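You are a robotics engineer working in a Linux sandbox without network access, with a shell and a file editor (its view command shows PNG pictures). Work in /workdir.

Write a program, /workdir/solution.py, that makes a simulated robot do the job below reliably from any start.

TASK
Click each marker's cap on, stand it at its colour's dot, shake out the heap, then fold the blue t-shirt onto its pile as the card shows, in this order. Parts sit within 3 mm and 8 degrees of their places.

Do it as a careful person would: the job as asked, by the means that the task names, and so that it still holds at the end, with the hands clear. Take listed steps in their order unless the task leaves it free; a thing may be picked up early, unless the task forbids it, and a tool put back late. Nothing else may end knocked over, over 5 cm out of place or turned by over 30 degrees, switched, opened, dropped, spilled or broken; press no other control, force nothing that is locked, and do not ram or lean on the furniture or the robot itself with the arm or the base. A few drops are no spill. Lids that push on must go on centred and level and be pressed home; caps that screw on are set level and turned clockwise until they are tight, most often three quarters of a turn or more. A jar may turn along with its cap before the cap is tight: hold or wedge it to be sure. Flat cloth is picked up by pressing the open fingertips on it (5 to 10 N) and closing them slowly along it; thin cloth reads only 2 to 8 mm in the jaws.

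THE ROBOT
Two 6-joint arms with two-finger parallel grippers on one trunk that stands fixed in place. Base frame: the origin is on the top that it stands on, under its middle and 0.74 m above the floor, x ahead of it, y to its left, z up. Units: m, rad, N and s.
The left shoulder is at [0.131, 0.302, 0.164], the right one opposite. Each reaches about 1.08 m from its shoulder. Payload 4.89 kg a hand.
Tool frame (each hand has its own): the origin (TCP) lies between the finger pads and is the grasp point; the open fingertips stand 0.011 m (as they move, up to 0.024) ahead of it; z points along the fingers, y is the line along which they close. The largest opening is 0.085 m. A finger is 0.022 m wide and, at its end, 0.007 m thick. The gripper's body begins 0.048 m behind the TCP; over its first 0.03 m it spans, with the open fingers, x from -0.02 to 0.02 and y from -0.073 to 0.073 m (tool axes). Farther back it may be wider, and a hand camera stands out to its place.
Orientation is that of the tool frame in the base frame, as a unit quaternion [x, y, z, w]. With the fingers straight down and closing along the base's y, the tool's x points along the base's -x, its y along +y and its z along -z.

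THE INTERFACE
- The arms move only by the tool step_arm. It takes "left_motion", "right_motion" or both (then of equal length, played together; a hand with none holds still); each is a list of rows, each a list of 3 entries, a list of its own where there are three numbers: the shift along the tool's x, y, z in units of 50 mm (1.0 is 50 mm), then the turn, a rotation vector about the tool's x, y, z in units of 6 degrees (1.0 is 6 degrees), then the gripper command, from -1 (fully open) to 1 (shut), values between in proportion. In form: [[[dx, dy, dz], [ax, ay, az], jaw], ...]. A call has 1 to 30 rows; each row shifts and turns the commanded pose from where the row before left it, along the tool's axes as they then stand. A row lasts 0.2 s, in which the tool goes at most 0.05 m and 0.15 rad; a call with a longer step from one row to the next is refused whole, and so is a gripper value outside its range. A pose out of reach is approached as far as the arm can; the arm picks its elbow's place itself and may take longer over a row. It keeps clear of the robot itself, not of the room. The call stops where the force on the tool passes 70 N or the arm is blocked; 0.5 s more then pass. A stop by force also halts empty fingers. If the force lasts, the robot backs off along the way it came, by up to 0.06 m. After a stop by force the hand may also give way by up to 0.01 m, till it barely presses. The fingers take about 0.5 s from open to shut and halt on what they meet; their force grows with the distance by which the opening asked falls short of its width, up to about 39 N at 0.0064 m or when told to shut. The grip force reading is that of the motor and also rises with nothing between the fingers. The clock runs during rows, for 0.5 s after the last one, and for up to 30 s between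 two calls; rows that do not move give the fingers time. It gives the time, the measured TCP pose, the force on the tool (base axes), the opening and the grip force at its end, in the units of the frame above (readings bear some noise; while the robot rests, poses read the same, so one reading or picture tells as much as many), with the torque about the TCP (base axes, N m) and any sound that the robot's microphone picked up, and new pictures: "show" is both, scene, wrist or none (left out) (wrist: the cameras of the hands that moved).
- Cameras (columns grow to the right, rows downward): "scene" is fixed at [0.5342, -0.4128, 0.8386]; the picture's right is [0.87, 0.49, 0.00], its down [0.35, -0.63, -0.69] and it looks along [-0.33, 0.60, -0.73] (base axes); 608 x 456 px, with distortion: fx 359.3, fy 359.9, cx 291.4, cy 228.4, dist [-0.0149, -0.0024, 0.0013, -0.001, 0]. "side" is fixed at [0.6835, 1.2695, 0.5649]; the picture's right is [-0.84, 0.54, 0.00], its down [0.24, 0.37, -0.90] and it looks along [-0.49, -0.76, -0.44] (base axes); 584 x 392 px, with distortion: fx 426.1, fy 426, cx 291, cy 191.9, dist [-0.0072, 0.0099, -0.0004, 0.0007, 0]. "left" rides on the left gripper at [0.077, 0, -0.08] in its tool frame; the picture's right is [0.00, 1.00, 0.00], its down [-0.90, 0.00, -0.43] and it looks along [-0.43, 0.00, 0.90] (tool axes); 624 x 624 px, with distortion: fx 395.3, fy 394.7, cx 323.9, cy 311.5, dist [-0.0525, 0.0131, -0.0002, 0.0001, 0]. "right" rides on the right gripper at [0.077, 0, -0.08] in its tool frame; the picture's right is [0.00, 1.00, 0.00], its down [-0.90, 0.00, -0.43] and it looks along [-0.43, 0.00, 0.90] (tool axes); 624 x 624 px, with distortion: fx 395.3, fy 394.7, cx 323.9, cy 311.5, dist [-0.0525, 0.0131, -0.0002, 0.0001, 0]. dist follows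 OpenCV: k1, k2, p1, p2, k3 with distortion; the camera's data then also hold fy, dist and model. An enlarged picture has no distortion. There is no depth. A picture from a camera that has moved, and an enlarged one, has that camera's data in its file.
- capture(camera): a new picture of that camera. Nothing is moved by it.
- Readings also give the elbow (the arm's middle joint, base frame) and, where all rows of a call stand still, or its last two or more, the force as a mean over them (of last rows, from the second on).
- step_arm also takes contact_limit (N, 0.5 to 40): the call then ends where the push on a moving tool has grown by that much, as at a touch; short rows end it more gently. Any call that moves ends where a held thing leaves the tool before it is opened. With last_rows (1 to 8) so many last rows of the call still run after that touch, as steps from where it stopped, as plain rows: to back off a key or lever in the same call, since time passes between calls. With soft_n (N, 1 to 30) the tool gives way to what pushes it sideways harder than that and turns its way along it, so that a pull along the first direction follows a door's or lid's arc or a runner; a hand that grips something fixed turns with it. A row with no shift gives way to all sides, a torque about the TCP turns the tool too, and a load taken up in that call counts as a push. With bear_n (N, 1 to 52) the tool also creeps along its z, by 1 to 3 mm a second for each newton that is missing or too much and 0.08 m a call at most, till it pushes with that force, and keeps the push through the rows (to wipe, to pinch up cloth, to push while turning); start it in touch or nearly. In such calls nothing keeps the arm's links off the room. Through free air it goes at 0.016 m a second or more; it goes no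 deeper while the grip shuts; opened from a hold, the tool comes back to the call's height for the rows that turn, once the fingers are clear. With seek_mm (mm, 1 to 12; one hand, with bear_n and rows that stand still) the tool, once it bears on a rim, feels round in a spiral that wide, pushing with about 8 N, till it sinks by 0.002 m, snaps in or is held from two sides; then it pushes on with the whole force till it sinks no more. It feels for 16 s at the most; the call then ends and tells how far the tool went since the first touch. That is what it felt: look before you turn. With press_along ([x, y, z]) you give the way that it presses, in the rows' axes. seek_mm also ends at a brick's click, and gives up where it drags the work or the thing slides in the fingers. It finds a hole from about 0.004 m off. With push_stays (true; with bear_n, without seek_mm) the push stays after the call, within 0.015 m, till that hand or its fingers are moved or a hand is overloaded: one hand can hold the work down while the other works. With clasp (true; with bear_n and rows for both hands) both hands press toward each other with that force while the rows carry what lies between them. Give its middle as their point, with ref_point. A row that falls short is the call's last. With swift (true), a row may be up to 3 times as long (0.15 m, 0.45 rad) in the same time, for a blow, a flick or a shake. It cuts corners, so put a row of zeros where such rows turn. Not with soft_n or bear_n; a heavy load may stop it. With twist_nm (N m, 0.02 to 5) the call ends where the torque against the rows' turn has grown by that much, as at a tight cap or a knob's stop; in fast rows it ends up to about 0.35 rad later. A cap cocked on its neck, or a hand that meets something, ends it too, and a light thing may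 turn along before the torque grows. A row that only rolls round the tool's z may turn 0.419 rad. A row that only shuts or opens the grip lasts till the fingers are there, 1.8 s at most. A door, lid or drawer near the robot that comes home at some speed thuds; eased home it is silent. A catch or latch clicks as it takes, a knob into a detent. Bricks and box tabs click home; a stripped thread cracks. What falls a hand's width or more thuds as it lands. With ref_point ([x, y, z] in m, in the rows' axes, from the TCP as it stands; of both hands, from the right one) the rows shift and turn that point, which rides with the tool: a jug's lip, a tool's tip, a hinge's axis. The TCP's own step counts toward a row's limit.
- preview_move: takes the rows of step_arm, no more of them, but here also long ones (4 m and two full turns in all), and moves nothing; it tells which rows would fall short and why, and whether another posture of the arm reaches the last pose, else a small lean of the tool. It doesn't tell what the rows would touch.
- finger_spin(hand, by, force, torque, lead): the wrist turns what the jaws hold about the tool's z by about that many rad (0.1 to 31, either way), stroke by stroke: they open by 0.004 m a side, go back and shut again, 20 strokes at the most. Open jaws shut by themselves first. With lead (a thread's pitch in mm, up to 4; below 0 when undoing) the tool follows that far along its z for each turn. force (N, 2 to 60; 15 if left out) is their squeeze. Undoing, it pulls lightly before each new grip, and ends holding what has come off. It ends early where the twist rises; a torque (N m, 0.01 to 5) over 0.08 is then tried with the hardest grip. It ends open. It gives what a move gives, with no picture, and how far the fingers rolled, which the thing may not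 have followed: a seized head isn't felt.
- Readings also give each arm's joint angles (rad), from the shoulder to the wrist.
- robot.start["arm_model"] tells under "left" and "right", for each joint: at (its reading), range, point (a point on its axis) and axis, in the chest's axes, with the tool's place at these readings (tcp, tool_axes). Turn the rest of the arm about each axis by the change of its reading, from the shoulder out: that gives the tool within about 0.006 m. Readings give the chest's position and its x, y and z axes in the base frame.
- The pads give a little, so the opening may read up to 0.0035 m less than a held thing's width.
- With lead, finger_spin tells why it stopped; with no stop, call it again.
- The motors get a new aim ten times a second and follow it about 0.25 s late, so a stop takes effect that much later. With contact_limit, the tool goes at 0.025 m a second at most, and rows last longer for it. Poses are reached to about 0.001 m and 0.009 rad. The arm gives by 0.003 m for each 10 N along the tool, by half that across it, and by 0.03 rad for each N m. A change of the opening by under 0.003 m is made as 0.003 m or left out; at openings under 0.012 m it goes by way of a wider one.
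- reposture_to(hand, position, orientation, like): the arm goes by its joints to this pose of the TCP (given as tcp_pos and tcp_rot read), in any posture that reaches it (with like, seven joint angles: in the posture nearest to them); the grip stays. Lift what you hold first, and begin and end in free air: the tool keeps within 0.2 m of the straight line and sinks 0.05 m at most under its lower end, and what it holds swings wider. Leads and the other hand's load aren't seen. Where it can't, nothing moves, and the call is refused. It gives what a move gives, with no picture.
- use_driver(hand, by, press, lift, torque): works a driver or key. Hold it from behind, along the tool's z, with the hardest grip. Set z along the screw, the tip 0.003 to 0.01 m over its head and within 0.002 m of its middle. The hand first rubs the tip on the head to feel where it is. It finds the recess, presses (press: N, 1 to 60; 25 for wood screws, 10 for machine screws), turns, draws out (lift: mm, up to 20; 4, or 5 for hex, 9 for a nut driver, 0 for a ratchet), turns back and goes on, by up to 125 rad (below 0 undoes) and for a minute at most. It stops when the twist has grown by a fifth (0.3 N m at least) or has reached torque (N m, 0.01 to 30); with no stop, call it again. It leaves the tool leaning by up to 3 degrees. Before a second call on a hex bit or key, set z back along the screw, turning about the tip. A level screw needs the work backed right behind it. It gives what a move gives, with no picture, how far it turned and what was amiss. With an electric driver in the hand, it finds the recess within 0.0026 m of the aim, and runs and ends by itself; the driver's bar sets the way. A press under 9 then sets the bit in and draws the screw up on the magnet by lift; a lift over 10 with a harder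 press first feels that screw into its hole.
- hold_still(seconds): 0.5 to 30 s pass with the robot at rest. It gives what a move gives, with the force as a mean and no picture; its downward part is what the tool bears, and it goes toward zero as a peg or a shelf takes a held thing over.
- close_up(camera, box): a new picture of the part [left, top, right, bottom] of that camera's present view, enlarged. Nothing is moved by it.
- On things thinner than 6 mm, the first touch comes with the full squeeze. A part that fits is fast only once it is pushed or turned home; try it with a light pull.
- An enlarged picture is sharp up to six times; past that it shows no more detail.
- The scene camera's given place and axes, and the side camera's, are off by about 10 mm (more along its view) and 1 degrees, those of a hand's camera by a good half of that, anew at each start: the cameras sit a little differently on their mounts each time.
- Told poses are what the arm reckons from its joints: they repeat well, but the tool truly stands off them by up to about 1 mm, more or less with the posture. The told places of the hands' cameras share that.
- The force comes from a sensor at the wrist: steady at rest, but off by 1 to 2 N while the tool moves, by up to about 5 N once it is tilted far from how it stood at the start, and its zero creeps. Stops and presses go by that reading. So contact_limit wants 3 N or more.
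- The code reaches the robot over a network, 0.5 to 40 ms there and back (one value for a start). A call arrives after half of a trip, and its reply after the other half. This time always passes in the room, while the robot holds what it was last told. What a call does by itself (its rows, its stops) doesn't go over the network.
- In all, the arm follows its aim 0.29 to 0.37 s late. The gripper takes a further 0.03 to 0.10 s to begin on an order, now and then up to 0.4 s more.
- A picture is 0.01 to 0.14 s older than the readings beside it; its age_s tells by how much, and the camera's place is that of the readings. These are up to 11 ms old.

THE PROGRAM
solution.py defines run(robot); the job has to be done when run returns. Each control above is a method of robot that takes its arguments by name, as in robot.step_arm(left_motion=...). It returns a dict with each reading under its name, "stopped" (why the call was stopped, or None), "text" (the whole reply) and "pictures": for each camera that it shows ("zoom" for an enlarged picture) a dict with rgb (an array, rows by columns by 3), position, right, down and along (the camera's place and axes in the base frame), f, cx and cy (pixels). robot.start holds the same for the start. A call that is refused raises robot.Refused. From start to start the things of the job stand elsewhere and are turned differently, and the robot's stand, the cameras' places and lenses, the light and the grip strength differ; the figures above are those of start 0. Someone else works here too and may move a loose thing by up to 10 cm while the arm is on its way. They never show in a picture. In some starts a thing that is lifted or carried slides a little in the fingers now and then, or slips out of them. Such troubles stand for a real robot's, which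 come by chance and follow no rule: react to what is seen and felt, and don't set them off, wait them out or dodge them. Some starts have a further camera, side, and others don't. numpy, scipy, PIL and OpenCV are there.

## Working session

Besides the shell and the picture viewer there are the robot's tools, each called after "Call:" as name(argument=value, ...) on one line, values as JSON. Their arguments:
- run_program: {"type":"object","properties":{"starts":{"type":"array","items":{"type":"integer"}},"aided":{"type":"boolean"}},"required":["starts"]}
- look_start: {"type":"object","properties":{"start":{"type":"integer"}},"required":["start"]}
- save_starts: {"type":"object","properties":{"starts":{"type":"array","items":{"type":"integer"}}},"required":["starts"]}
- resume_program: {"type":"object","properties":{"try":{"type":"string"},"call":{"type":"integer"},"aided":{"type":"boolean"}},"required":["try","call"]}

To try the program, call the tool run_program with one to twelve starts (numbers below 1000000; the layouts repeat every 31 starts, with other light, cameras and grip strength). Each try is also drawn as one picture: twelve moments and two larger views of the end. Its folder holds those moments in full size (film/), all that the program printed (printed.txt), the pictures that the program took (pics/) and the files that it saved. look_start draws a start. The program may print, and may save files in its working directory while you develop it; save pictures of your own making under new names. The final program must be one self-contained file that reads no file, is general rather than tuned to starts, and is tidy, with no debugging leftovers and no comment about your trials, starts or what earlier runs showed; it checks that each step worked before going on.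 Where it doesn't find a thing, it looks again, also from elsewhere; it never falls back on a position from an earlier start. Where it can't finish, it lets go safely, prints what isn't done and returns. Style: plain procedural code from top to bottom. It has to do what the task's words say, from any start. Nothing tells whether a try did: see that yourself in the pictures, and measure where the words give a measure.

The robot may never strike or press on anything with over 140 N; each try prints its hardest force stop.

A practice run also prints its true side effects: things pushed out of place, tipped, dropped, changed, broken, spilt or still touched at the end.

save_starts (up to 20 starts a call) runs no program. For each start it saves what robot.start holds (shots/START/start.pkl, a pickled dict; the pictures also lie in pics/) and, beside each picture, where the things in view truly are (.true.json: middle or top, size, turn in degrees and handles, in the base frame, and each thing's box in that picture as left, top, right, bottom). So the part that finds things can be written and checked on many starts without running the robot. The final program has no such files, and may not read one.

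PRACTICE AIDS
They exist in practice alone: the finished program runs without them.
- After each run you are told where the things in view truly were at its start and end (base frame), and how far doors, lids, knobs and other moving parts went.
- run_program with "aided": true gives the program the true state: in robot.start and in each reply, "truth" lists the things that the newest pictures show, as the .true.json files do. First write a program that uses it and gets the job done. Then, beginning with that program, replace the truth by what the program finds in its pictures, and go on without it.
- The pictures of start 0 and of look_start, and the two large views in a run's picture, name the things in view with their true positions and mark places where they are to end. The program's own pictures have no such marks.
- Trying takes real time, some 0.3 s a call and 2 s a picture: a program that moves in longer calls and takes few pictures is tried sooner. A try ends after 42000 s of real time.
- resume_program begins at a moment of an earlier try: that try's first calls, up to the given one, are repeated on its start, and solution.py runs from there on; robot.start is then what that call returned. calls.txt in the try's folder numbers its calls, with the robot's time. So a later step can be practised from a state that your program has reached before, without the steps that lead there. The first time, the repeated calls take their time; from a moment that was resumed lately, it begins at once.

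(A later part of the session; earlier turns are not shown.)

```bash
cd /workdir && ls src && wc -l src/*.py && cat src/base.py src/kin.py src/cam.py src/dbg.py
```

```text
base.py
c1.py
cam.py
cloth.py
cloth_v1.py
cloth_v2.py
dbg.py
e1.py
e2.py
e3.py
e4.py
e5.py
e6.py
e7.py
fold.py
fold_v1.py
kin.py
kin_old.py
kin_v1.py
kin_v2.py
markers.py
rods.py
see.py
x1.py
x2.py
x3.py
x4.py
x5.py
y1.py
y2.py
y3.py
z1.py
z2.py
z3.py
   140 src/base.py
    64 src/c1.py
   115 src/cam.py
   135 src/cloth.py
   149 src/cloth_v1.py
   123 src/cloth_v2.py
   143 src/dbg.py
    33 src/e1.py
    24 src/e2.py
    51 src/e3.py
    37 src/e4.py
    31 src/e5.py
    45 src/e6.py
    89 src/e7.py
   151 src/fold.py
   159 src/fold_v1.py
   177 src/kin.py
    67 src/kin_old.py
   125 src/kin_v1.py
   166 src/kin_v2.py
   296 src/markers.py
    96 src/rods.py
   111 src/see.py
    20 src/x1.py
    18 src/x2.py
    52 src/x3.py
    48 src/x4.py
   134 src/x5.py
    17 src/y1.py
    17 src/y2.py
    39 src/y3.py
    92 src/z1.py
    52 src/z2.py
    35 src/z3.py
  3051 total
import itertools
import math
import numpy as np
import cv2
from scipy import ndimage
from scipy.optimize import least_squares
from scipy.spatial.transform import Rotation as Rot

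HANDS = ("left", "right")
X, Y, Z = np.eye(3)
DEG = math.pi / 180
OTHER = {"left": "right", "right": "left"}
OPEN = 0.085
ARM_BASE = np.array([0.06, -0.42, 0.164])
CAMERA = np.array([0.077, 0.0, -0.08])
COLOURS = ("red", "yellow", "green", "purple")
BLOCK_TOP = 0.049
S = {}


class Stuck(Exception):
    pass


def unit(v):
    v = np.asarray(v, float)
    return v / max(np.linalg.norm(v), 1e-12)


def vec(x, y, z):
    return np.array([x, y, z], float)


def at(p, z):
    return vec(p[0], p[1], z)


def flat(angle):
    return vec(math.cos(angle), math.sin(angle), 0)


def spin(axis, angle):
    return cv2.Rodrigues(unit(axis) * angle)[0]


def frame(z, y):
    z = unit(z)
    y = np.asarray(y, float)
    y = unit(y - z * (y @ z))
    return np.column_stack([np.cross(y, z), y, z])


def tool(heading=0.0, tilt=0.0):
    """Fingers leaning from straight down toward the heading (degrees); the camera rides on the heading's side."""
    return spin(Z, heading * DEG) @ spin(Y, -tilt * DEG) @ frame(-Z, -Y)


def begin(robot):
    S.update(robot=robot, last=robot.start, rods={}, laid={}, shift=np.zeros(3), jaw={h: -1.0 for h in HANDS}, mount={h: np.zeros(6) for h in HANDS},
             table=np.array([[-0.28, -0.53], [0.52, 0.95]]))
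    S["block moved"] = np.zeros(3)


def call(name, **kw):
    reply = getattr(S["robot"], name)(**kw)
    if "left_tcp_pos" in reply:
        S["last"] = reply
    return reply


def pose(hand):
    r = S["last"]
    return np.array(r[hand + "_tcp_pos"], float), Rot.from_quat(r[hand + "_tcp_rot"]).as_matrix()


def opening(hand):
    return S["last"][hand + "_gripper_width"]


def force(hand):
    return np.array(S["last"][hand + "_contact_force"], float)


def jaw_of(width):
    return float(np.clip(1 - 2 * width / OPEN, -1, 1))


def tip_ahead(width):
    return float(np.interp(width, [0, 0.02, 0.04, 0.06, OPEN], [0.0235, 0.024, 0.022, 0.018, 0.010]))


def line(a, b, n):
    (p, R), (q, Q) = a[:2], b[:2]
    w = Rot.from_matrix(R.T @ Q).as_rotvec()
    return [(p + (q - p) * k / n, R @ Rot.from_rotvec(w * k / n).as_matrix(), *b[2:]) for k in range(1, n + 1)]


def rows_between(a, b, step, turn):
    return int(max(1, math.ceil(np.linalg.norm(b[0] - a[0]) / step), math.ceil(Rot.from_matrix(a[1].T @ b[1]).magnitude() / turn)))


def play(paths, **kw):
    count = max(len(p) for p in paths.values())
    rows = {}
    for hand, path in paths.items():
        path = list(path) + [path[-1]] * (count - len(path))
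        p, R = pose(hand)
        rows[hand] = []
        for q, Q, *width in path:
            if width:
                S["jaw"][hand] = jaw_of(width[0])
            rows[hand].append([(R.T @ (q - p) / 0.05).tolist(), (Rot.from_matrix(R.T @ Q).as_rotvec() / (6 * DEG)).tolist(), S["jaw"][hand]])
            p, R = q, Q
    for i in range(0, count, 30):
        reply = call("step_arm", **{h + "_motion": r[i:i + 30] for h, r in rows.items()}, **kw)
        if reply["stopped"]:
            print("stopped:", reply["stopped"])
            return reply
    if "out of reach" in reply["text"] and any(np.linalg.norm(pose(h)[0] - path[-1][0]) > 0.012 for h, path in paths.items()):
        raise Stuck("an arm fell short of its goal")
    return reply


def through(stops, step=0.048, turn=0.145):
    """Rows for both hands through a list of stops; each stop maps hands to (place, axes[, opening])."""
    hands = [h for h in HANDS if any(h in s for s in stops)]
    now = {h: pose(h) for h in hands}
    paths = {h: [] for h in hands}
    for stop in stops:
        goal = {h: (np.array(stop[h][0], float), *stop[h][1:]) if h in stop else now[h][:2] for h in hands}
        n = max(rows_between(now[h], goal[h], stop.get("step", step), turn) for h in hands)
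        for h in hands:
            paths[h] += line(now[h], goal[h], max(n, stop.get("rows", 1)))
        now = goal
    return paths


def go(*stops, step=0.048, turn=0.145, **kw):
    goal = {h: kw.pop(h) for h in HANDS if h in kw}
    return play(through(list(stops) or [goal], step, turn), **kw)


FIXED = np.array([[[0.085, -0.217, 0], [0.485, 0.213, 0.009]], [[0.083, -0.217, 0], [0.487, -0.206, 0.021]], [[0.083, 0.202, 0], [0.487, 0.213, 0.021]],
                  [[0.093, 0.023, 0], [0.161, 0.193, BLOCK_TOP]], [[0.22, -0.032, 0], [0.475, 0.19, 0.052]]])
# For each part of an arm, from the shoulder to the fingers: its count of spheres, their radius, and the radius that the robot itself keeps clear.
LINKS = np.array([(3, 0.074, 0.093), (8, 0.06, 0.072), (2, 0.064, 0.089), (10, 0.048, 0.05), (4, 0.046, 0.053), (2, 0.046, 0.053), (6, 0.044, 0.043),
                  (2, 0.028, 0.022), (2, 0.018, 0.018), (1, 0.012, 0.03)])
ARM_RADII, GUARD_RADII = np.repeat(LINKS[:, 1:], LINKS[:, 0].astype(int), axis=0).T


def dot(a, b):
    return (a * b).sum(-1, keepdims=True)


def arm(hand, p, R):
    """The arm's posture for tool poses: its last joint's angle, its margin to the joint limits, and the middles of spheres that cover it."""
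    mirror = vec(1, 1 if hand == "right" else -1, 1)
    x, y, z, p = R[..., 0] * mirror, R[..., 1] * mirror, R[..., 2] * mirror, p * mirror
    wrist = p - 0.242 * z
    to_x, to_y = dot(wrist - ARM_BASE, X), dot(wrist - ARM_BASE, Y)
    swing = np.arctan2(to_y, to_x) - np.arcsin(np.minimum(1.0, 0.134 / np.hypot(to_x, to_y)))
    out, side = np.cos(swing) * X + np.sin(swing) * Y, np.cos(swing) * Y - np.sin(swing) * X
    link = np.cross(z, side)
    link = link / np.sqrt(dot(link, link) + 1e-12)
    knuckle = wrist - 0.1 * link
    far, high = dot(knuckle - ARM_BASE, out), dot(knuckle - ARM_BASE, Z)
    bend = np.arccos(np.clip((far ** 2 + high ** 2 - 0.425 ** 2 - 0.392 ** 2) / (2 * 0.425 * 0.392), -1, 1))
    lift = np.arctan2(far, high) - np.arctan2(0.392 * np.sin(bend), 0.425 + 0.392 * np.cos(bend))
    pitch = lift + bend + np.arctan2(dot(link, Z), dot(link, out))
    roll = np.arctan2(dot(x, np.cross(link, z)), -dot(x, link))
    margins = [bend - 0.3, 2.8 - bend, lift + 1.6, pitch + 1.1, 4.7 - pitch, np.arccos(np.minimum(np.abs(dot(z, side)), 1)) - 0.3, 3.0 - np.abs(roll),
               swing + 2.85, np.hypot(to_x, to_y) - 0.15]
    upper = np.sin(lift) * out + np.cos(lift) * Z
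    elbow = ARM_BASE + 0.425 * upper
    links = [(ARM_BASE + 0.065 * side, ARM_BASE + 0.143 * side), (ARM_BASE - 0.035 * upper + 0.149 * side, elbow + 0.01 * upper + 0.1 * side),
             (elbow - 0.01 * upper + 0.08 * side, elbow - 0.028 * upper + 0.16 * side), (elbow + 0.005 * side, knuckle - 0.13 * side), (knuckle - 0.135 * side, knuckle - 0.01 * side),
             (knuckle + 0.025 * link, knuckle + 0.068 * link), (wrist - 0.025 * z, wrist + 0.16 * z), (p + 0.04 * x - 0.10 * z, p + 0.08 * x - 0.095 * z),
             (p - 0.055 * y - 0.052 * z, p + 0.055 * y - 0.052 * z), (p, p)]
    middles = np.concatenate([np.linspace(a, b, int(n), axis=-2) for (a, b), n in zip(links, LINKS[:, 0])], axis=-2) * mirror
    return roll[..., 0] * mirror[1], np.min(margins, axis=0)[..., 0], middles


def hand_balls(p, R, width):
    """Spheres that cover the fingers, the gripper's body and its camera."""
    tip, half = tip_ahead(width), width / 2
    finger = [(x * (0.011 - r), half + r, tip - back, r) for back, r in [(0.0036, 0.0036), (0.011, 0.004), (0.02, 0.006), (0.032, 0.008)] for x in (-1, 0, 1)]
    finger += [(0, half + 0.016, tip - 0.05, 0.014), (0, 0.04 + 0.3 * half, -0.055, 0.02), (0, 0.02, -0.07, 0.022)]
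    balls = np.array(finger + [(x, -y, z, r) for x, y, z, r in finger] + [(0, 0, -0.11, 0.044), (0, 0, -0.16, 0.044), (0.08, 0, -0.09, 0.028), (0.05, 0, -0.10, 0.025)])
    return p[..., None, :] + balls[:, :3] @ np.swapaxes(R, -1, -2), balls[:, 3]


def boxes():
    placed = FIXED + S["shift"]
    placed[3] += S["block moved"]
    return placed


def clutter(centres, radii, but=(), tall=False):
    """How far these spheres keep from the table and from what is on it, or only from the tall things."""
    x, y, z = np.moveaxis(centres, -1, 0)
    outside = np.maximum(boxes()[:, 0] - centres[..., None, :], centres[..., None, :] - boxes()[:, 1])
    far = [(np.linalg.norm(np.maximum(outside, 0), axis=-1) + np.minimum(outside.max(-1), 0)).min(-1)]
    if not tall:
        far += [z + 0.04 * (y > S["table"][1, 1] + radii), np.hypot(x, y) - np.where(z < 0.14, 0.056, 0.03), np.hypot(x - ARM_BASE[0], np.abs(y) + ARM_BASE[1]) - 0.08]
    for key, rod in S["rods"].items():
        if key not in but and (rod["kind"] == "standing" or not tall):
            reach = rod["length"] / 2 - 0.005
            along = np.clip(dot(centres - rod["centre"], rod["axis"]), -reach, reach + 0.03 * (rod["kind"] == "marker"))
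            far.append(np.linalg.norm(centres - rod["centre"] - along * rod["axis"], axis=-1) - 0.01)
    return (np.min(far, axis=0) - radii).min(-1)


def apart(c, d, r=GUARD_RADII, s=GUARD_RADII):
    """The gap between two sets of spheres."""
    squares = dot(c, c) + np.swapaxes(dot(d, d), -1, -2) - 2 * c @ np.swapaxes(d, -1, -2)
    return (np.sqrt(np.maximum(squares, 0)) - r[:, None] - s).min((-1, -2))


def gaps(margin, c):
    """How far an arm keeps from its limits, the walls, the table, the things on it, itself and the robot's fixed parts."""
    (x, y, z), r, (low, high) = np.moveaxis(c[..., :-1, :], -1, 0), ARM_RADII[:-1], S["table"]
    bases = np.hypot(np.hypot(x - ARM_BASE[0], np.abs(y) + ARM_BASE[1]), np.maximum(z - 0.18, 0)) - r - 0.072
    around = np.min([x - low[0], y - low[1], z + 0.04 * (y > high[1] + r), np.hypot(x, y) - np.where(z - r / 2 < 0.12, 0.055, 0.028)], axis=0) - r
    itself = apart(c[..., 26:, :], c[..., :11, :], GUARD_RADII[26:], GUARD_RADII[:11])
    return np.min([margin / 2, around.min(-1), bases[..., 20:].min(-1), clutter(c[..., :-1, :], r, tall=True), itself], axis=0)


def room(hand, p, R, other=None):
    _, margin, c = arm(hand, p, R)
    mine, theirs = (np.r_[GUARD_RADII[:-1], 0.022 + opening(h) / 2] for h in (hand, OTHER[hand]))
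    return np.minimum(gaps(margin, c), apart(c, arm(OTHER[hand], *(other or pose(OTHER[hand]))[:2])[2], mine, theirs) - 0.005)


def stacked(poses):
    return np.array([q[0] for q in poses]), np.array([q[1] for q in poses])


def sweep(hand, a, b, n):
    """n poses from a to b on a straight line; the tool rolls the way round that its last joint allows."""
    (p, R), (q, Q) = a[:2], b[:2]
    first, last = arm(hand, p, R)[0], arm(hand, q, Q)[0]
    lean = np.cross(R[:, 2], Q[:, 2])
    angle = math.atan2(np.linalg.norm(lean), R[:, 2] @ Q[:, 2])
    parts = np.arange(1, n + 1) / n
    poses = [(p + (q - p) * t, spin(lean, angle * t) @ R) for t in parts]
    rolls = first + (last - first) * parts - arm(hand, *stacked(poses))[0]
    return [(place, axes @ spin(Z, roll), *b[2:]) for (place, axes), roll in zip(poses, rolls)]


def route(hand, now, stops):
    """Rows from a pose through the stops, short enough for the tool's speed."""
    path = []
    for stop in stops:
        n = rows_between(now, stop, 0.048, 0.14)
        while True:
            leg = sweep(hand, now, stop, n)
            if all(rows_between(a, b, 0.049, 0.148) == 1 for a, b in zip([now] + leg, leg)) or n > 90:
                break
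            n += max(1, n // 4)
        path, now = path + leg, stop
    return path


def leeway(hand, poses, other):
    """For each pose, the room that the arm has and how far the hand keeps from the things on the table."""
    p, R = stacked(poses)
    return np.minimum(room(hand, p, R, other), clutter(*hand_balls(p, R, max(opening(hand), *poses[-1][2:], 0))))


def free_way(hand, start, goal, other, high):
    """Rows through free air between two poses: straight if there is room, else by ever wider detours. None if there is no way."""
    enough = min(0.015, max(leeway(hand, [start, goal], other).min(), 0) - 0.003)
    best, dice, (halfway, axes) = (enough - 0.008, None), np.random.default_rng(0), sweep(hand, start, goal[:2], 2)[0]
    for wide in [0, *np.linspace(0.04, 0.45, 150)]:
        level = high + dice.uniform(0, wide / 2)
        first, last = ([(at(p, level), R, *width)] * bool(p[2] < level - 0.002) for p, R, *width in (start[:2], goal))
        place = halfway + wide * unit(dice.normal(size=3))
        middle = [(at(place, max(place[2], level)), spin(dice.normal(size=3), dice.uniform(0, 1.5 * wide)) @ axes)] * bool(wide)
        if wide and leeway(hand, middle, other)[0] < enough:
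            continue
        path = route(hand, start, first + middle + last + [goal])
        best = max(best, (leeway(hand, path, other).min(), path), key=lambda b: b[0])
        if best[0] >= enough:
            break
    return best[1]


def travel(hand, p, R, *width, high=0.0):
    path = free_way(hand, pose(hand), (np.array(p, float), R, *width), pose(OTHER[hand]), high)
    if path is None:
        raise Stuck(f"the {hand} arm finds no free way")
    return play({hand: path})


def rest():
    return vec(0.42, -0.06, 0.28) + S["shift"], tool(130, 10)


def approach(goals):
    """The hands through free air to their poses: together if there is room, else one after the other."""
    paths = {h: route(h, pose(h), [g]) for h, g in goals.items()}
    if len(paths) == 2:
        count = max(len(p) for p in paths.values())
        paths = {h: p + p[-1:] * (count - len(p)) for h, p in paths.items()}
        if min(leeway(h, paths[h], stacked(paths[OTHER[h]])).min() for h in HANDS) > 0.01:
            return play(paths)
    moves = list(goals.items())
    for order in [moves, moves[::-1], [("right", rest())] + sorted(moves, key=lambda move: move[0])][:len(moves) * 2 - 1]:
        now, paths = {h: pose(h) for h in HANDS}, []
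        for hand, goal in order:
            paths.append(room(hand, *goal[:2], now[OTHER[hand]]) > 0 and free_way(hand, now[hand], goal, now[OTHER[hand]], 0.08))
            now[hand] = goal
            if not paths[-1]:
                break
        else:
            return [play({hand: path}) for (hand, _), path in zip(order, paths)]
    raise Stuck("the arms find no free way")


def view(picture, hand):
    """A hand camera's picture with its lens, its told place, and the tool's axes when it was taken."""
    u, _, vt = np.linalg.svd(np.column_stack([picture["right"], picture["down"], picture["along"]]))
    lens = np.array([[picture["f"], 0, picture["cx"]], [0, picture.get("fy", picture["f"]), picture["cy"]], [0, 0, 1.0]])
    v = {"hand": hand, "rgb": picture["rgb"], "lens": lens, "dist": np.array(picture.get("dist", np.zeros(5)), float),
         "told": (np.array(picture["position"], float), u @ vt)}
    return mounted(v, S["mount"][hand])


def mounted(v, mount):
    place, axes = v["told"]
    return dict(v, place=place + axes @ mount[:3], axes=axes @ cv2.Rodrigues(mount[3:])[0])


def snap(hand):
    return view(S["robot"].capture(camera=hand)["pictures"][hand], hand)


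def project(v, points):
    local = (np.reshape(points, (-1, 3)) - v["place"]) @ v["axes"]
    xy = local[:, :2] / np.maximum(local[:, 2:], 1e-3)
    r2 = np.minimum((xy ** 2).sum(1, keepdims=True), 2.0)
    k1, k2, p1, p2, _ = v["dist"]
    x, y = xy[:, :1], xy[:, 1:]
    xy = xy * (1 + k1 * r2 + k2 * r2 ** 2) + np.hstack([2 * p1 * x * y + p2 * (r2 + 2 * x * x), p1 * (r2 + 2 * y * y) + 2 * p2 * x * y]) * (r2 < 2)
    return xy * v["lens"][[0, 1], [0, 1]] + v["lens"][:2, 2]


def rays(v, pixels):
    n = cv2.undistortPoints(np.array(pixels, float).reshape(-1, 1, 2), v["lens"], v["dist"]).reshape(-1, 2)
    return np.column_stack([n, np.ones(len(n))]) @ v["axes"].T


def on_level(v, pixels, z):
    d = rays(v, pixels)
    return v["place"] + d * (z - v["place"][2]) / d[:, 2:]


def warp(v, grid, layer=None):
    """The picture, or a layer of its size, laid onto a grid of points; black where the picture ends."""
    uv = project(v, grid).reshape(*grid.shape[:2], 2).astype(np.float32)
    return cv2.remap(v["rgb"] if layer is None else layer, uv[..., 0], uv[..., 1], cv2.INTER_LINEAR)


def from_above(v, corner, size, z, cell):
    xs, ys = (corner[k] + cell * np.arange(round(size[k] / cell)) for k in (0, 1))
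    return warp(v, np.stack(np.meshgrid(xs, ys, [z], indexing="ij"), -1)[:, :, 0]), None


def sample(v, points):
    return warp(v, np.reshape(points, (1, -1, 3)))[0].astype(float)


def aim(target, R, distance, across=0.0, up=0.0):
    """The tool pose from which its camera sees the target clear of the fingers."""
    return np.array(target, float) - R @ (CAMERA + distance * unit([up - 0.17, across, 1])), R


def chroma(rgb):
    logs = np.log(np.asarray(rgb, np.float32) + 6)
    return logs[..., 0] - logs[..., 1], logs[..., 2] - logs[..., 1]


def tinted(rgb, colour):
    a, b = chroma(rgb)
    tests = {"red": (a + 0.6 * b > 0.45) & (b < 0.15), "yellow": (a + b < np.interp(rgb[..., 1], [180, 235], [-0.48, -0.28])) & (a > -0.1),
             "green": (a + 0.5 * b < -0.55) & (a < -0.2) & (b < -0.15), "purple": (b > 0.28) & (a > 0.12),
             "blue": (b > 0.08) & (b - a > 0.3) & (a < 0), "white": (np.abs(a - 0.03) < 0.13) & (np.abs(b + 0.04) < 0.2)}
    return tests[colour] & (np.max(rgb, axis=-1) > (70 if colour == "white" else 22))


def blobs(v, colour):
    """The pixels of each patch of that colour."""
    mask = ndimage.binary_opening(tinted(cv2.GaussianBlur(v["rgb"], (0, 0), 0.7), colour))
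    labels, _ = ndimage.label(ndimage.binary_fill_holes(ndimage.binary_closing(mask)))
    found = [np.argwhere(labels[box] == k + 1)[:, ::-1] + [box[1].start, box[0].start] for k, box in enumerate(ndimage.find_objects(labels))]
    return [b for b in found if len(b) > 25]


def ring(centre, axis, radius, n=16):
    u = unit(np.cross(axis, Z if abs(axis[2]) < 0.9 else X))
    t = np.arange(n)[:, None] * 2 * math.pi / n
    return centre + radius * (np.cos(t) * u + np.sin(t) * np.cross(axis, u))


def find_dots(v):
    """The pixel of each colour's dot: a small round patch on a white strip."""
    dots = {}
    for colour in COLOURS:
        for blob in blobs(v, colour):
            points = on_level(v, blob, BLOCK_TOP)
            middle, spread = points.mean(0), np.sqrt(np.linalg.eigvalsh(np.cov(points[:, :2].T)))
            whole = blob.min() > 1 and blob.max() < len(v["rgb"]) - 2
            if whole and 0.002 < spread[0] and spread[1] < min(0.0045, 1.25 * spread[0]):
                if tinted(sample(v, ring(middle, Z, 0.0095)), "white").mean() > 0.5:
                    dots[colour] = project(v, middle)[0]
    return dots


def fit_mounts(views):
    """Where the hand cameras truly sit and where the dots are, from several views of the dots."""
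    seen = [(v, find_dots(v)) for v in views]
    first = [np.median([on_level(v, d[c], BLOCK_TOP)[0] for v, d in seen if c in d], axis=0) for c in COLOURS]

    def misses(x):
        mounts, dots = dict(zip(HANDS, x[:12].reshape(2, 6))), dict(zip(COLOURS, x[12:].reshape(4, 3)))
        out = [(project(mounted(v, mounts[v["hand"]]), dots[c])[0] - d[c]) / 0.7 for v, d in seen for c in d]
        return np.concatenate(out + [x[:12] / np.tile([0.005, 0.005, 0.012] + [0.01] * 3, 2), (x[14::3] - BLOCK_TOP) / 0.001])

    fit = least_squares(misses, np.r_[np.zeros(12), np.ravel(first)], x_scale=0.01, loss="soft_l1", f_scale=2.0)
    S["mount"] = dict(zip(HANDS, fit.x[:12].reshape(2, 6)))
    S["dots"] = dict(zip(COLOURS, fit.x[12:].reshape(4, 3)))
    return float(np.sqrt(np.mean(fit.fun ** 2)))

import time as _time, os as _os, re as _re, builtins as _b
_T0 = _time.time()
_m = _re.search(r"start(\d+)", _os.getcwd())
START = int(_m.group(1)) if _m else int(_os.environ.get("START", 0))
np.set_printoptions(precision=3, suppress=True, linewidth=200)
_LOG = open("log.txt", "w") if _m else None


def print(*a, **k):
    _b.print(*a, file=_LOG, flush=True)


def say(tag=""):
    r = S["last"]
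    print(f"[{tag}] t={r['time']} wall={_time.time() - _T0:.0f}", *[f"| {h[0]} {np.round(r[h + '_tcp_pos'], 3).tolist()} F{r[h + '_contact_force']} w{r[h + '_gripper_width']:.4f}" for h in HANDS])


def shot(*cams):
    out = None
    for c in cams:
        r = S["robot"].capture(camera=c)
        for t in r.get("truth") or []:
            if t["name"] == "blue t-shirt":
                out = t
    if out:
        print("   truth", out["own_corners"], out["neck"], out["lies_open"], out["top_z"])
    return out


_call = call


def call(name, **kw):
    r = _call(name, **kw)
    extra = [l for l in r["text"].splitlines() if not _re.match(r"(time|left_|right_|chest|stopped in row|left joints|right joints|head pan)", l)]
    if extra and _LOG:
        print("   ##", name, " | ".join(extra)[:300], [np.round(np.r_[r[h + "_tcp_pos"], r[h + "_tcp_rot"]], 3).tolist() for h in HANDS] if "meet" in r["text"] else "")
    return r


import pickle as _pickle
_count = [0]
_snap = snap
TRUTH = [None]


def snap(hand, tag=""):
    r = S["robot"].capture(camera=hand)
    v = view(r["pictures"][hand], hand)
    t = [t for t in r.get("truth") or [] if t["name"] == "blue t-shirt"]
    TRUTH[0] = t[0] if t else None
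    if tag:
        _count[0] += 1
        if t:
            print("   truth", tag, t[0].get("own_corners"), t[0].get("neck"), t[0].get("lies_open"), t[0].get("top_z"))
        if _LOG:
            _pickle.dump(dict(v=v, truth=TRUTH[0], shift=S["shift"], poses={h: pose(h) for h in HANDS}, all=r.get("truth")), open(f"v{_count[0]:02d}_{tag}.pkl", "wb"))
    return v


def fake_markers():
    for colour in COLOURS:
        S["rods"][colour, "standing"] = dict(kind="standing", colour=colour, length=0.142, centre=at(S["dots"][colour] - 0.0283 * X, 0.088), axis=Z)


def quick_setup():
    if _LOG:
        set_up_cameras()
    else:
        T = {t["name"]: t for t in S["robot"].start["truth"]}
        S["shift"] = at(np.array(T["class board"]["centre"][:2]) - [0.285, -0.002], 0)
        S["table"] = np.array([[-0.33, -0.63], [0.52, 0.80]]) + S["shift"][:2]
        S["dots"] = {c: vec(0.1475, 0.048 + 0.04 * k, 0.049) + S["shift"] for k, c in enumerate(COLOURS)}
        park("left"); park("right")
    fake_markers()


def keep(tag, views):
    _count[0] += 1
    t = TRUTH[0]
    say(tag)
    if t:
        print("   truth", tag, {k: v for k, v in t.items() if k not in ("name", "box", "centre")})
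    if _LOG:
        _pickle.dump(dict(views=views, v=views[0], truth=t, shift=S["shift"], mount=S["mount"], poses={h: pose(h) for h in HANDS}), open(f"v{_count[0]:02d}_{tag}.pkl", "wb"))


def resume_setup(path):
    d = _pickle.load(open("/workdir/runs/" + path, "rb"))
    S["shift"] = d["shift"]
    S["table"] = np.array([[-0.33, -0.63], [0.52, 0.80]]) + S["shift"][:2]
    for v in d["views"]:
        place, axes = v["told"]
        S["mount"][v["hand"]] = np.r_[axes.T @ (v["place"] - place), cv2.Rodrigues(axes.T @ v["axes"])[0].ravel()]
    S["mount"].update(d.get("mount", {}))
    S["dots"] = {c: vec(0.1475, 0.048 + 0.04 * k, 0.049) + S["shift"] for k, c in enumerate(COLOURS)}
    fake_markers()
    pretend_slid()
    for h in HANDS:
        S["jaw"][h] = 1.0 if opening(h) < 0.012 else jaw_of(opening(h))


def pretend_slid():
    S["block moved"] = -Y * max(0, S["shift"][1] - 0.01 - S["shift"][0] / 3)
    for rod in S["rods"].values():
        rod["centre"] = rod["centre"] + S["block moved"]


_FILM = []


def film(tag, cams=HANDS, box=(130, 190, 520, 580)):
    if not _LOG or not cams:
        return
    for c in sorted(cams, key=str):
        if c in HANDS:
            im = S["robot"].capture(camera=c)["pictures"][c]["rgb"][box[1]:box[3], box[0]:box[2]]
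        else:
            im = S["robot"].close_up(camera=c[0], box=list(c[1]))["pictures"]["zoom"]["rgb"]
        im = cv2.resize(np.ascontiguousarray(im[:, :, ::-1]), (260, 260), interpolation=cv2.INTER_AREA)
        cv2.putText(im, f"{tag} {c[0]}"[:30], (3, 14), 0, 0.45, (0, 255, 255), 1)
        _FILM.append(im)
    n = 6
    rows = _FILM + [np.zeros_like(_FILM[0])] * (-len(_FILM) % n)
    cv2.imwrite("sheet.png", np.vstack([np.hstack(rows[i:i + n]) for i in range(0, len(rows), n)]))


RUN = int(_re.search(r"runs/(\d+)", _os.getcwd()).group(1)) if _m else int(_os.environ.get("RUN", 0))


def old_map(path, z=0.003):
    resume_setup(path)
    return cloth_map(_pickle.load(open("/workdir/runs/" + path, "rb"))["views"], z)


def guarded(f):
    try:
        f()
    except Exception as e:
        import traceback
        print("CRASH", traceback.format_exc()[-700:])
        say("end")
```

```bash
cd /workdir && cat src/cloth.py src/see.py
```

```text
FILM = set()
LEANS = np.array([(heading, tilt) for heading in range(0, 360, 20) for tilt in (-30, -15, 0, 15, 30, 45, 58)], float)


def fingers_at(point, R, width=0.0):
    """The tool's place at which the lowest edge of the fingertips is at the point."""
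    return np.array(point, float) - R[..., 2] * tip_ahead(width) + R[..., 0] * 0.011 * np.clip(R[..., 2:, 0] / 0.25, -1, 1)


def tip_of(hand):
    p, R = pose(hand)
    return p - fingers_at(np.zeros(3), R, opening(hand))


def lean_of(hand):
    R = pose(hand)[1]
    return np.array([math.atan2(-R[0, 1], R[1, 1]) / DEG + 180, math.asin(R[2, 0]) / DEG])


def options(hand, point, leans):
    """The poses with these leans that bring the fingertips to the point and leave the arm room."""
    R = Rot.from_euler("ZY", leans * [1, -1], degrees=True).as_matrix() @ tool()
    p = fingers_at(point, R)
    roll, margin, spheres = arm(hand, p, R)
    table = {"p": p, "R": R, "roll": roll, "spheres": spheres, "free": gaps(margin, spheres), "lean": leans}
    return {key: column[table["free"] > 0.003] for key, column in table.items()}


def plan(given, closing=None, spacing=0.09):
    """Legs of tool poses that take each hand's fingertips along its track, with room for both arms. A track's points are (x, y, z)
    or (x, y, z, degrees by which the hand has turned). The hands go on from where they are; or, given the ways in which their fingers
    should close at the second point, they begin at the first."""
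    tracks = {h: np.array([np.r_[point, 0][:4] for point in [tip_of(h)] * (closing is None) + list(t)]) for h, t in given.items()}
    lengths = np.max([np.linalg.norm(np.diff(t, axis=0) * [1, 1, 1, 0.002], axis=1) for t in tracks.values()], axis=0)
    marks = np.r_[0, np.cumsum(np.maximum(np.ceil(lengths / spacing), 1))].astype(int)
    points = {h: np.transpose([np.interp(np.arange(marks[-1] + 1), marks, column) for column in t.T]) for h, t in tracks.items()}
    stages, total = [], 0
    for k in range(marks[-1] + 1):
        stage, cost = {}, {}
        for hand in HANDS:
            if hand not in tracks or (k == 0 and closing is None):
                p, R = pose(hand)
                roll, _, spheres = arm(hand, p[None], R[None])
                stage[hand] = {"p": p[None], "R": R[None], "roll": roll, "spheres": spheres, "free": np.ones(1), "lean": lean_of(hand)[None], "turned": 0}
            else:
                first = lean_of(hand)[0] if closing is None else math.atan2(closing[hand][1], closing[hand][0]) / DEG + 90
                stage[hand] = options(hand, points[hand][k, :3], LEANS + [first + points[hand][k, 3], 0]) | {"turned": points[hand][k, 3]}
            if not len(stage[hand]["p"]):
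                raise Stuck("an arm can't reach the shirt")
            cost[hand] = (np.maximum(0.025 - stage[hand]["free"], 0) / 0.008) ** 2 + 0.3 * (stage[hand]["lean"][:, 1] / 30) ** 2
            if k == marks[1] and hand in (closing or ()):
                cost[hand] = cost[hand] + 2 * (stage[hand]["lean"][:, 1] / 30) ** 2 + 8 * np.cross(stage[hand]["R"][:, :, 1], closing[hand])[:, 2] ** 2
        gap = np.array([apart(spheres, stage["right"]["spheres"]) for spheres in stage["left"]["spheres"]]) - 0.005
        here = cost["left"][:, None] + cost["right"] + (np.maximum(0.025 - gap, 0) / 0.008) ** 2 + 1e6 * (gap < 0.003) * (k > 0 or closing is not None)
        for hand in HANDS * (k > 0):
            now, before = stage[hand], stages[-1][hand]
            change = np.abs((now["lean"] - before["lean"][:, None] - [now["turned"] - before["turned"], 0] + 180) % 360 - 180) / [20, 15]
            jump = (change.max(-1) > 1.6) | (np.abs(now["roll"] - before["roll"][:, None]) > 2)
            ways = total[:, None, :] + (change ** 2 @ [2.0, 0.5] + 1e6 * jump)[:, :, None]
            now["from"], total = ways.argmin(0).T, ways.min(0).T
        total = total + here
        stages.append(stage)
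    if total.min() >= 1e6 and spacing > 0.04:
        return plan(given, closing, 0.03)
    if total.min() >= 1e6:
        raise Stuck("the arms have no room for a move with the shirt")
    i, j = np.unravel_index(total.argmin(), total.shape)
    poses = []
    for stage in stages[::-1]:
        poses.insert(0, {h: (stage[h]["p"][n], stage[h]["R"][n]) for h, n in zip(HANDS, (i, j)) if h in tracks})
        if "from" in stage["left"]:
            j = stage["right"]["from"][i, j]
            i = stage["left"]["from"][j, i]
    S["plan cost"] = total.min()
    return [poses[a:b] for a, b in zip(np.r_[0, marks[:-1] + 1], marks + 1)][closing is None:]


def follow(legs, step=0.048, **kw):
    """Plays planned legs with the shirt in hand."""
    reply = go(*sum(legs, []), step=step, **kw)
    if any(opening(h) < 0.0008 for h in legs[0][0]):
        raise Stuck("the shirt slipped out of the fingers")
    return reply


def stroked(track, stroke):
    """The track with two more points: to stroke the edge flat once it is let go, and to rise from it."""
    end = np.r_[track[-1], 0][:4]
    return list(track) + [end + np.r_[stroke, 0], end + np.r_[stroke + 0.07 * Z, 0]]


def lay(legs, step=0.035):
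    """Carries the shirt along all but the last two legs, opens the fingers and goes on along those."""
    *carry, stroke, rise = legs
    follow(carry, step)
    film("over", FILM)
    opened = {h: (0.7 * p + 0.3 * stroke[-1][h][0], R, 0.028) for h, (p, R) in carry[-1][-1].items()}
    go(opened | {"rows": 3}, stroke[-1] | {"step": 0.012}, *rise)


def inward(m, spot):
    return at(unit(m["points"][np.linalg.norm(m["points"] - spot[:2], axis=1) < 0.035].mean(0) - spot[:2]), 0)


def pinch(m, tracks, closing=None, width=0.024):
    """Pinches the cloth at the first point of each hand's track, farther in if it misses. Gives the legs that are planned from there on."""
    hover, down, *legs = plan({h: [t[0] + 0.07 * Z] + t for h, t in tracks.items()}, closing or {h: inward(m, t[0]) for h, t in tracks.items()})
    approach({h: (p, R, width) for h, (p, R) in hover[0].items()})
    hands = list(tracks)
    for farther in (0, 0.005, 0.012):
        poses = {h: (fingers_at(tracks[h][0] + farther * inward(m, tracks[h][0]) - 0.001 * Z, down[-1][h][1]), down[-1][h][1]) for h in hands}
        go({h: (p + 0.014 * Z, R, width + farther) for h, (p, R) in poses.items()} | {"step": 0.035, "rows": 2}, poses | {"step": 0.007})
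        say("pressed"); film("pressed", FILM & set(hands))
        go({h: (p + 0.001 * Z, R, 0.015) for h, (p, R) in poses.items()} | {"rows": 2}, {h: (p + 0.002 * Z, R, 0.0) for h, (p, R) in poses.items()})
        say("pinch " + " ".join(f"{h} {tip_of(h)} {lean_of(h).round()}" for h in hands) + f" cost {S['plan cost']:.0f}"); film("pinched", FILM & set(hands))
        hands = [h for h in hands if opening(h) < 0.0008]
        if not hands:
            return legs
    raise Stuck("the fingers didn't get hold of the shirt")


def shake(hands, size, n):
    now = {h: pose(h) for h in hands}
    follow([[{h: (p - Z * down, R) for h, (p, R) in now.items()} for down in [size, 0] * n + [0, 0]]], step=0.14, swift=True)


def lookout(hand, target, distance, headings, other=None, tilts=(8, 18, 28, 40, 55, 70)):
    """The steepest pose with room from which the hand's camera sees the target."""
    for tilt, heading in itertools.product(tilts, headings):
        p, R = aim(target, tool(heading, tilt), distance)
        if room(hand, p, R, other) > 0.015:
            return p, R, OPEN
    raise Stuck("there is no room to look at the shirt")


CELL = 0.002
CORNER, CELLS = np.array([-0.3, -0.35]), (500, 800)
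HALF_SHIRT = np.array([(0, 0), (0, 0.17), (0.28, 0.175), (0.268, 0.21), (0.359, 0.274), (0.438, 0.152), (0.473, 0.074), (0.486, 0.06), (0.476, 0)])


def hidden_in(v, pile):
    """Where in the picture the robot, or the pile, hides what lies on the table."""
    hidden = np.zeros(v["rgb"].shape[:2], np.uint8)
    for hand, side in zip(HANDS, (-1, 1)):
        foot = np.array([at(ARM_BASE * side, z) * [side, 1, 1] for z in (0.03, 0.1, 0.17)])
        for centres, radii in [(arm(hand, *pose(hand))[2], ARM_RADII), hand_balls(*pose(hand), opening(hand)), (foot, np.full(3, 0.072))]:
            for pixel, depth, radius in zip(project(v, centres), (centres - v["place"]) @ v["axes"][:, 2], radii):
                if depth > 1.5 * radius and np.abs(pixel).max() < 2000:
                    cv2.circle(hidden, pixel.astype(int).tolist(), int(6 + 1.12 * v["lens"][0, 0] * radius / depth), 1, -1)
    corners = np.array(list(itertools.product(*(boxes()[4] + [[-0.012], [0.012]]).T)))
    if pile and ((corners - v["place"]) @ v["axes"][:, 2]).min() > 0.02:
        cv2.fillConvexPoly(hidden, cv2.convexHull(project(v, corners).astype(np.int32)), 1)
    return hidden


def glance(hand, pile=True):
    v = snap(hand)
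    return dict(v, hidden=hidden_in(v, pile))


def is_blue(rgb):
    a, b = chroma(cv2.GaussianBlur(rgb, (0, 0), 0.8))
    return (b > 0.10) & (b - a > 0.28) & (a < 0.02) & (rgb.max(-1) > 20)


def cloth_map(views, z):
    """The shirt as seen from above at the level z: which cells are seen, and how far each lies outside the shirt's outline."""
    grid = np.dstack([*(CORNER[:, None, None] + CELL * np.indices(CELLS)), np.full(CELLS, z)])
    rgb, seen = np.zeros((*CELLS, 3), np.uint8), np.zeros(CELLS, bool)
    for v in views:
        new = warp(v, grid, 255 - 255 * v["hidden"]) == 255
        rgb[new & ~seen], seen = warp(v, grid)[new & ~seen], seen | new
    distance, nearest = ndimage.distance_transform_edt(~seen, return_indices=True)
    blue = is_blue(rgb[tuple(nearest)]) & (distance < 0.03 / CELL)
    labels, count = ndimage.label(ndimage.binary_opening(ndimage.binary_fill_holes(ndimage.binary_closing(blue, iterations=2))))
    areas = ndimage.sum(seen, labels, range(1, count + 1)) * CELL ** 2
    if not count or areas.max() < 0.004:
        return None
    body = labels == 1 + areas.argmax()
    outside = np.where(body, 0.5 - ndimage.distance_transform_edt(body), ndimage.distance_transform_edt(~body) - 0.5) * CELL
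    return {"rgb": rgb, "seen": seen, "body": body & seen, "outside": outside, "points": CORNER + CELL * np.argwhere(body & seen)}


def read(m, layer, points):
    return ndimage.map_coordinates(m[layer].astype(np.float32, copy=False), ((np.asarray(points)[..., :2] - CORNER) / CELL).T, order=1, mode="nearest")


def on_shirt(lie, u, w, z=0.0):
    """The point that lies u up from the middle of the hem and w to its right, for a shirt that lies at (x, y, angle)."""
    return at(lie, z) + np.multiply.outer(u, flat(lie[2])) + np.multiply.outer(w, flat(lie[2] - math.pi / 2))


def in_shirt(lie, points):
    offset = np.asarray(points)[..., :2] - lie[:2]
    return offset @ flat(lie[2])[:2], offset @ flat(lie[2] - math.pi / 2)[:2]


def outline(sides):
    """Points (u, w) along these sides of the flat shirt, a centimetre apart, and the way out from each."""
    legs = [(np.linspace(a, b, math.ceil(np.linalg.norm(b - a) / 0.01), endpoint=False), unit((b - a)[::-1] * [-1, 1])) for a, b in zip(HALF_SHIRT, HALF_SHIRT[1:])]
    edge, out = np.vstack([points for points, _ in legs]), np.vstack([np.tile(way, (len(points), 1)) for points, way in legs])
    return np.vstack([edge * [1, s] for s in sides]), np.vstack([out * [1, s] for s in sides])


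def refine(m, lie, edge):
    """The lie near this one at which the edge best follows the shirt's outline, and the misses at those of its points that are seen."""
    seen = read(m, "seen", on_shirt(lie, *edge.T)) > 0.5
    fit = least_squares(lambda x: read(m, "outside", on_shirt(x, *edge[seen].T)), lie, x_scale=[1, 1, 4], diff_step=1e-3, loss="cauchy", f_scale=0.005, max_nfev=30)
    return fit.x, np.where(seen, read(m, "outside", on_shirt(fit.x, *edge.T)), np.nan)


def match(m, edge, out):
    """The lie, anywhere and at any angle, at which the edge best follows the shirt's outline, and its misses."""
    low, high = ((m["points"].min(0) - 0.05 - CORNER) / CELL).astype(int).clip(0), ((m["points"].max(0) + 0.05 - CORNER) / CELL).astype(int)
    signs = np.where(m["body"], 1.0, -1.0 * m["seen"])[low[0]:high[0]:2, low[1]:high[1]:2].astype(np.float32)
    middle, best = edge.mean(0), (-np.inf,)
    for angle in np.arange(0, 360, 5) * DEG:
        kernel = np.zeros((181, 181), np.float32)
        for offset in (-0.03, -0.016, -0.006, 0.006, 0.016):
            cells = np.round(on_shirt((0, 0, angle), *(edge - middle + offset * out).T)[:, :2] / (2 * CELL)).astype(int) + 90
            np.add.at(kernel, tuple(cells.T), 1 if offset < 0 else -1.5)
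        scores = cv2.filter2D(np.pad(signs, 1, constant_values=-1), -1, kernel, borderType=cv2.BORDER_REPLICATE)[1:-1, 1:-1]
        place = CORNER + CELL * (low + 2 * np.array(np.unravel_index(scores.argmax(), scores.shape)))
        best = max(best, (scores.max(), np.r_[on_shirt((*place, angle), *-middle)[:2], angle]), key=lambda b: b[0])
    return refine(m, best[1], edge)


def agreement(misses, within):
    """The share of an edge that lies so near the outline, where unseen points count half."""
    unseen = np.isnan(misses)
    return ((np.abs(misses[~unseen]) < within).sum() + 0.5 * unseen.sum()) / len(misses)


def side_piece(side):
    edge, out = outline([side])
    part = (np.abs(edge[:, 1]) > 0.1) & (edge[:, 0] > 0.02)
    return edge[part], out[part]


def print_area(m):
    """How much of the yellow and red print shows on the shirt, in square metres."""
    a, b = chroma(m["rgb"])
    inner = m["body"] & (m["outside"] < -0.008)
    return float(((b - a)[inner] < np.median((b - a)[m["body"]]) - 0.7).sum() * CELL ** 2)
```

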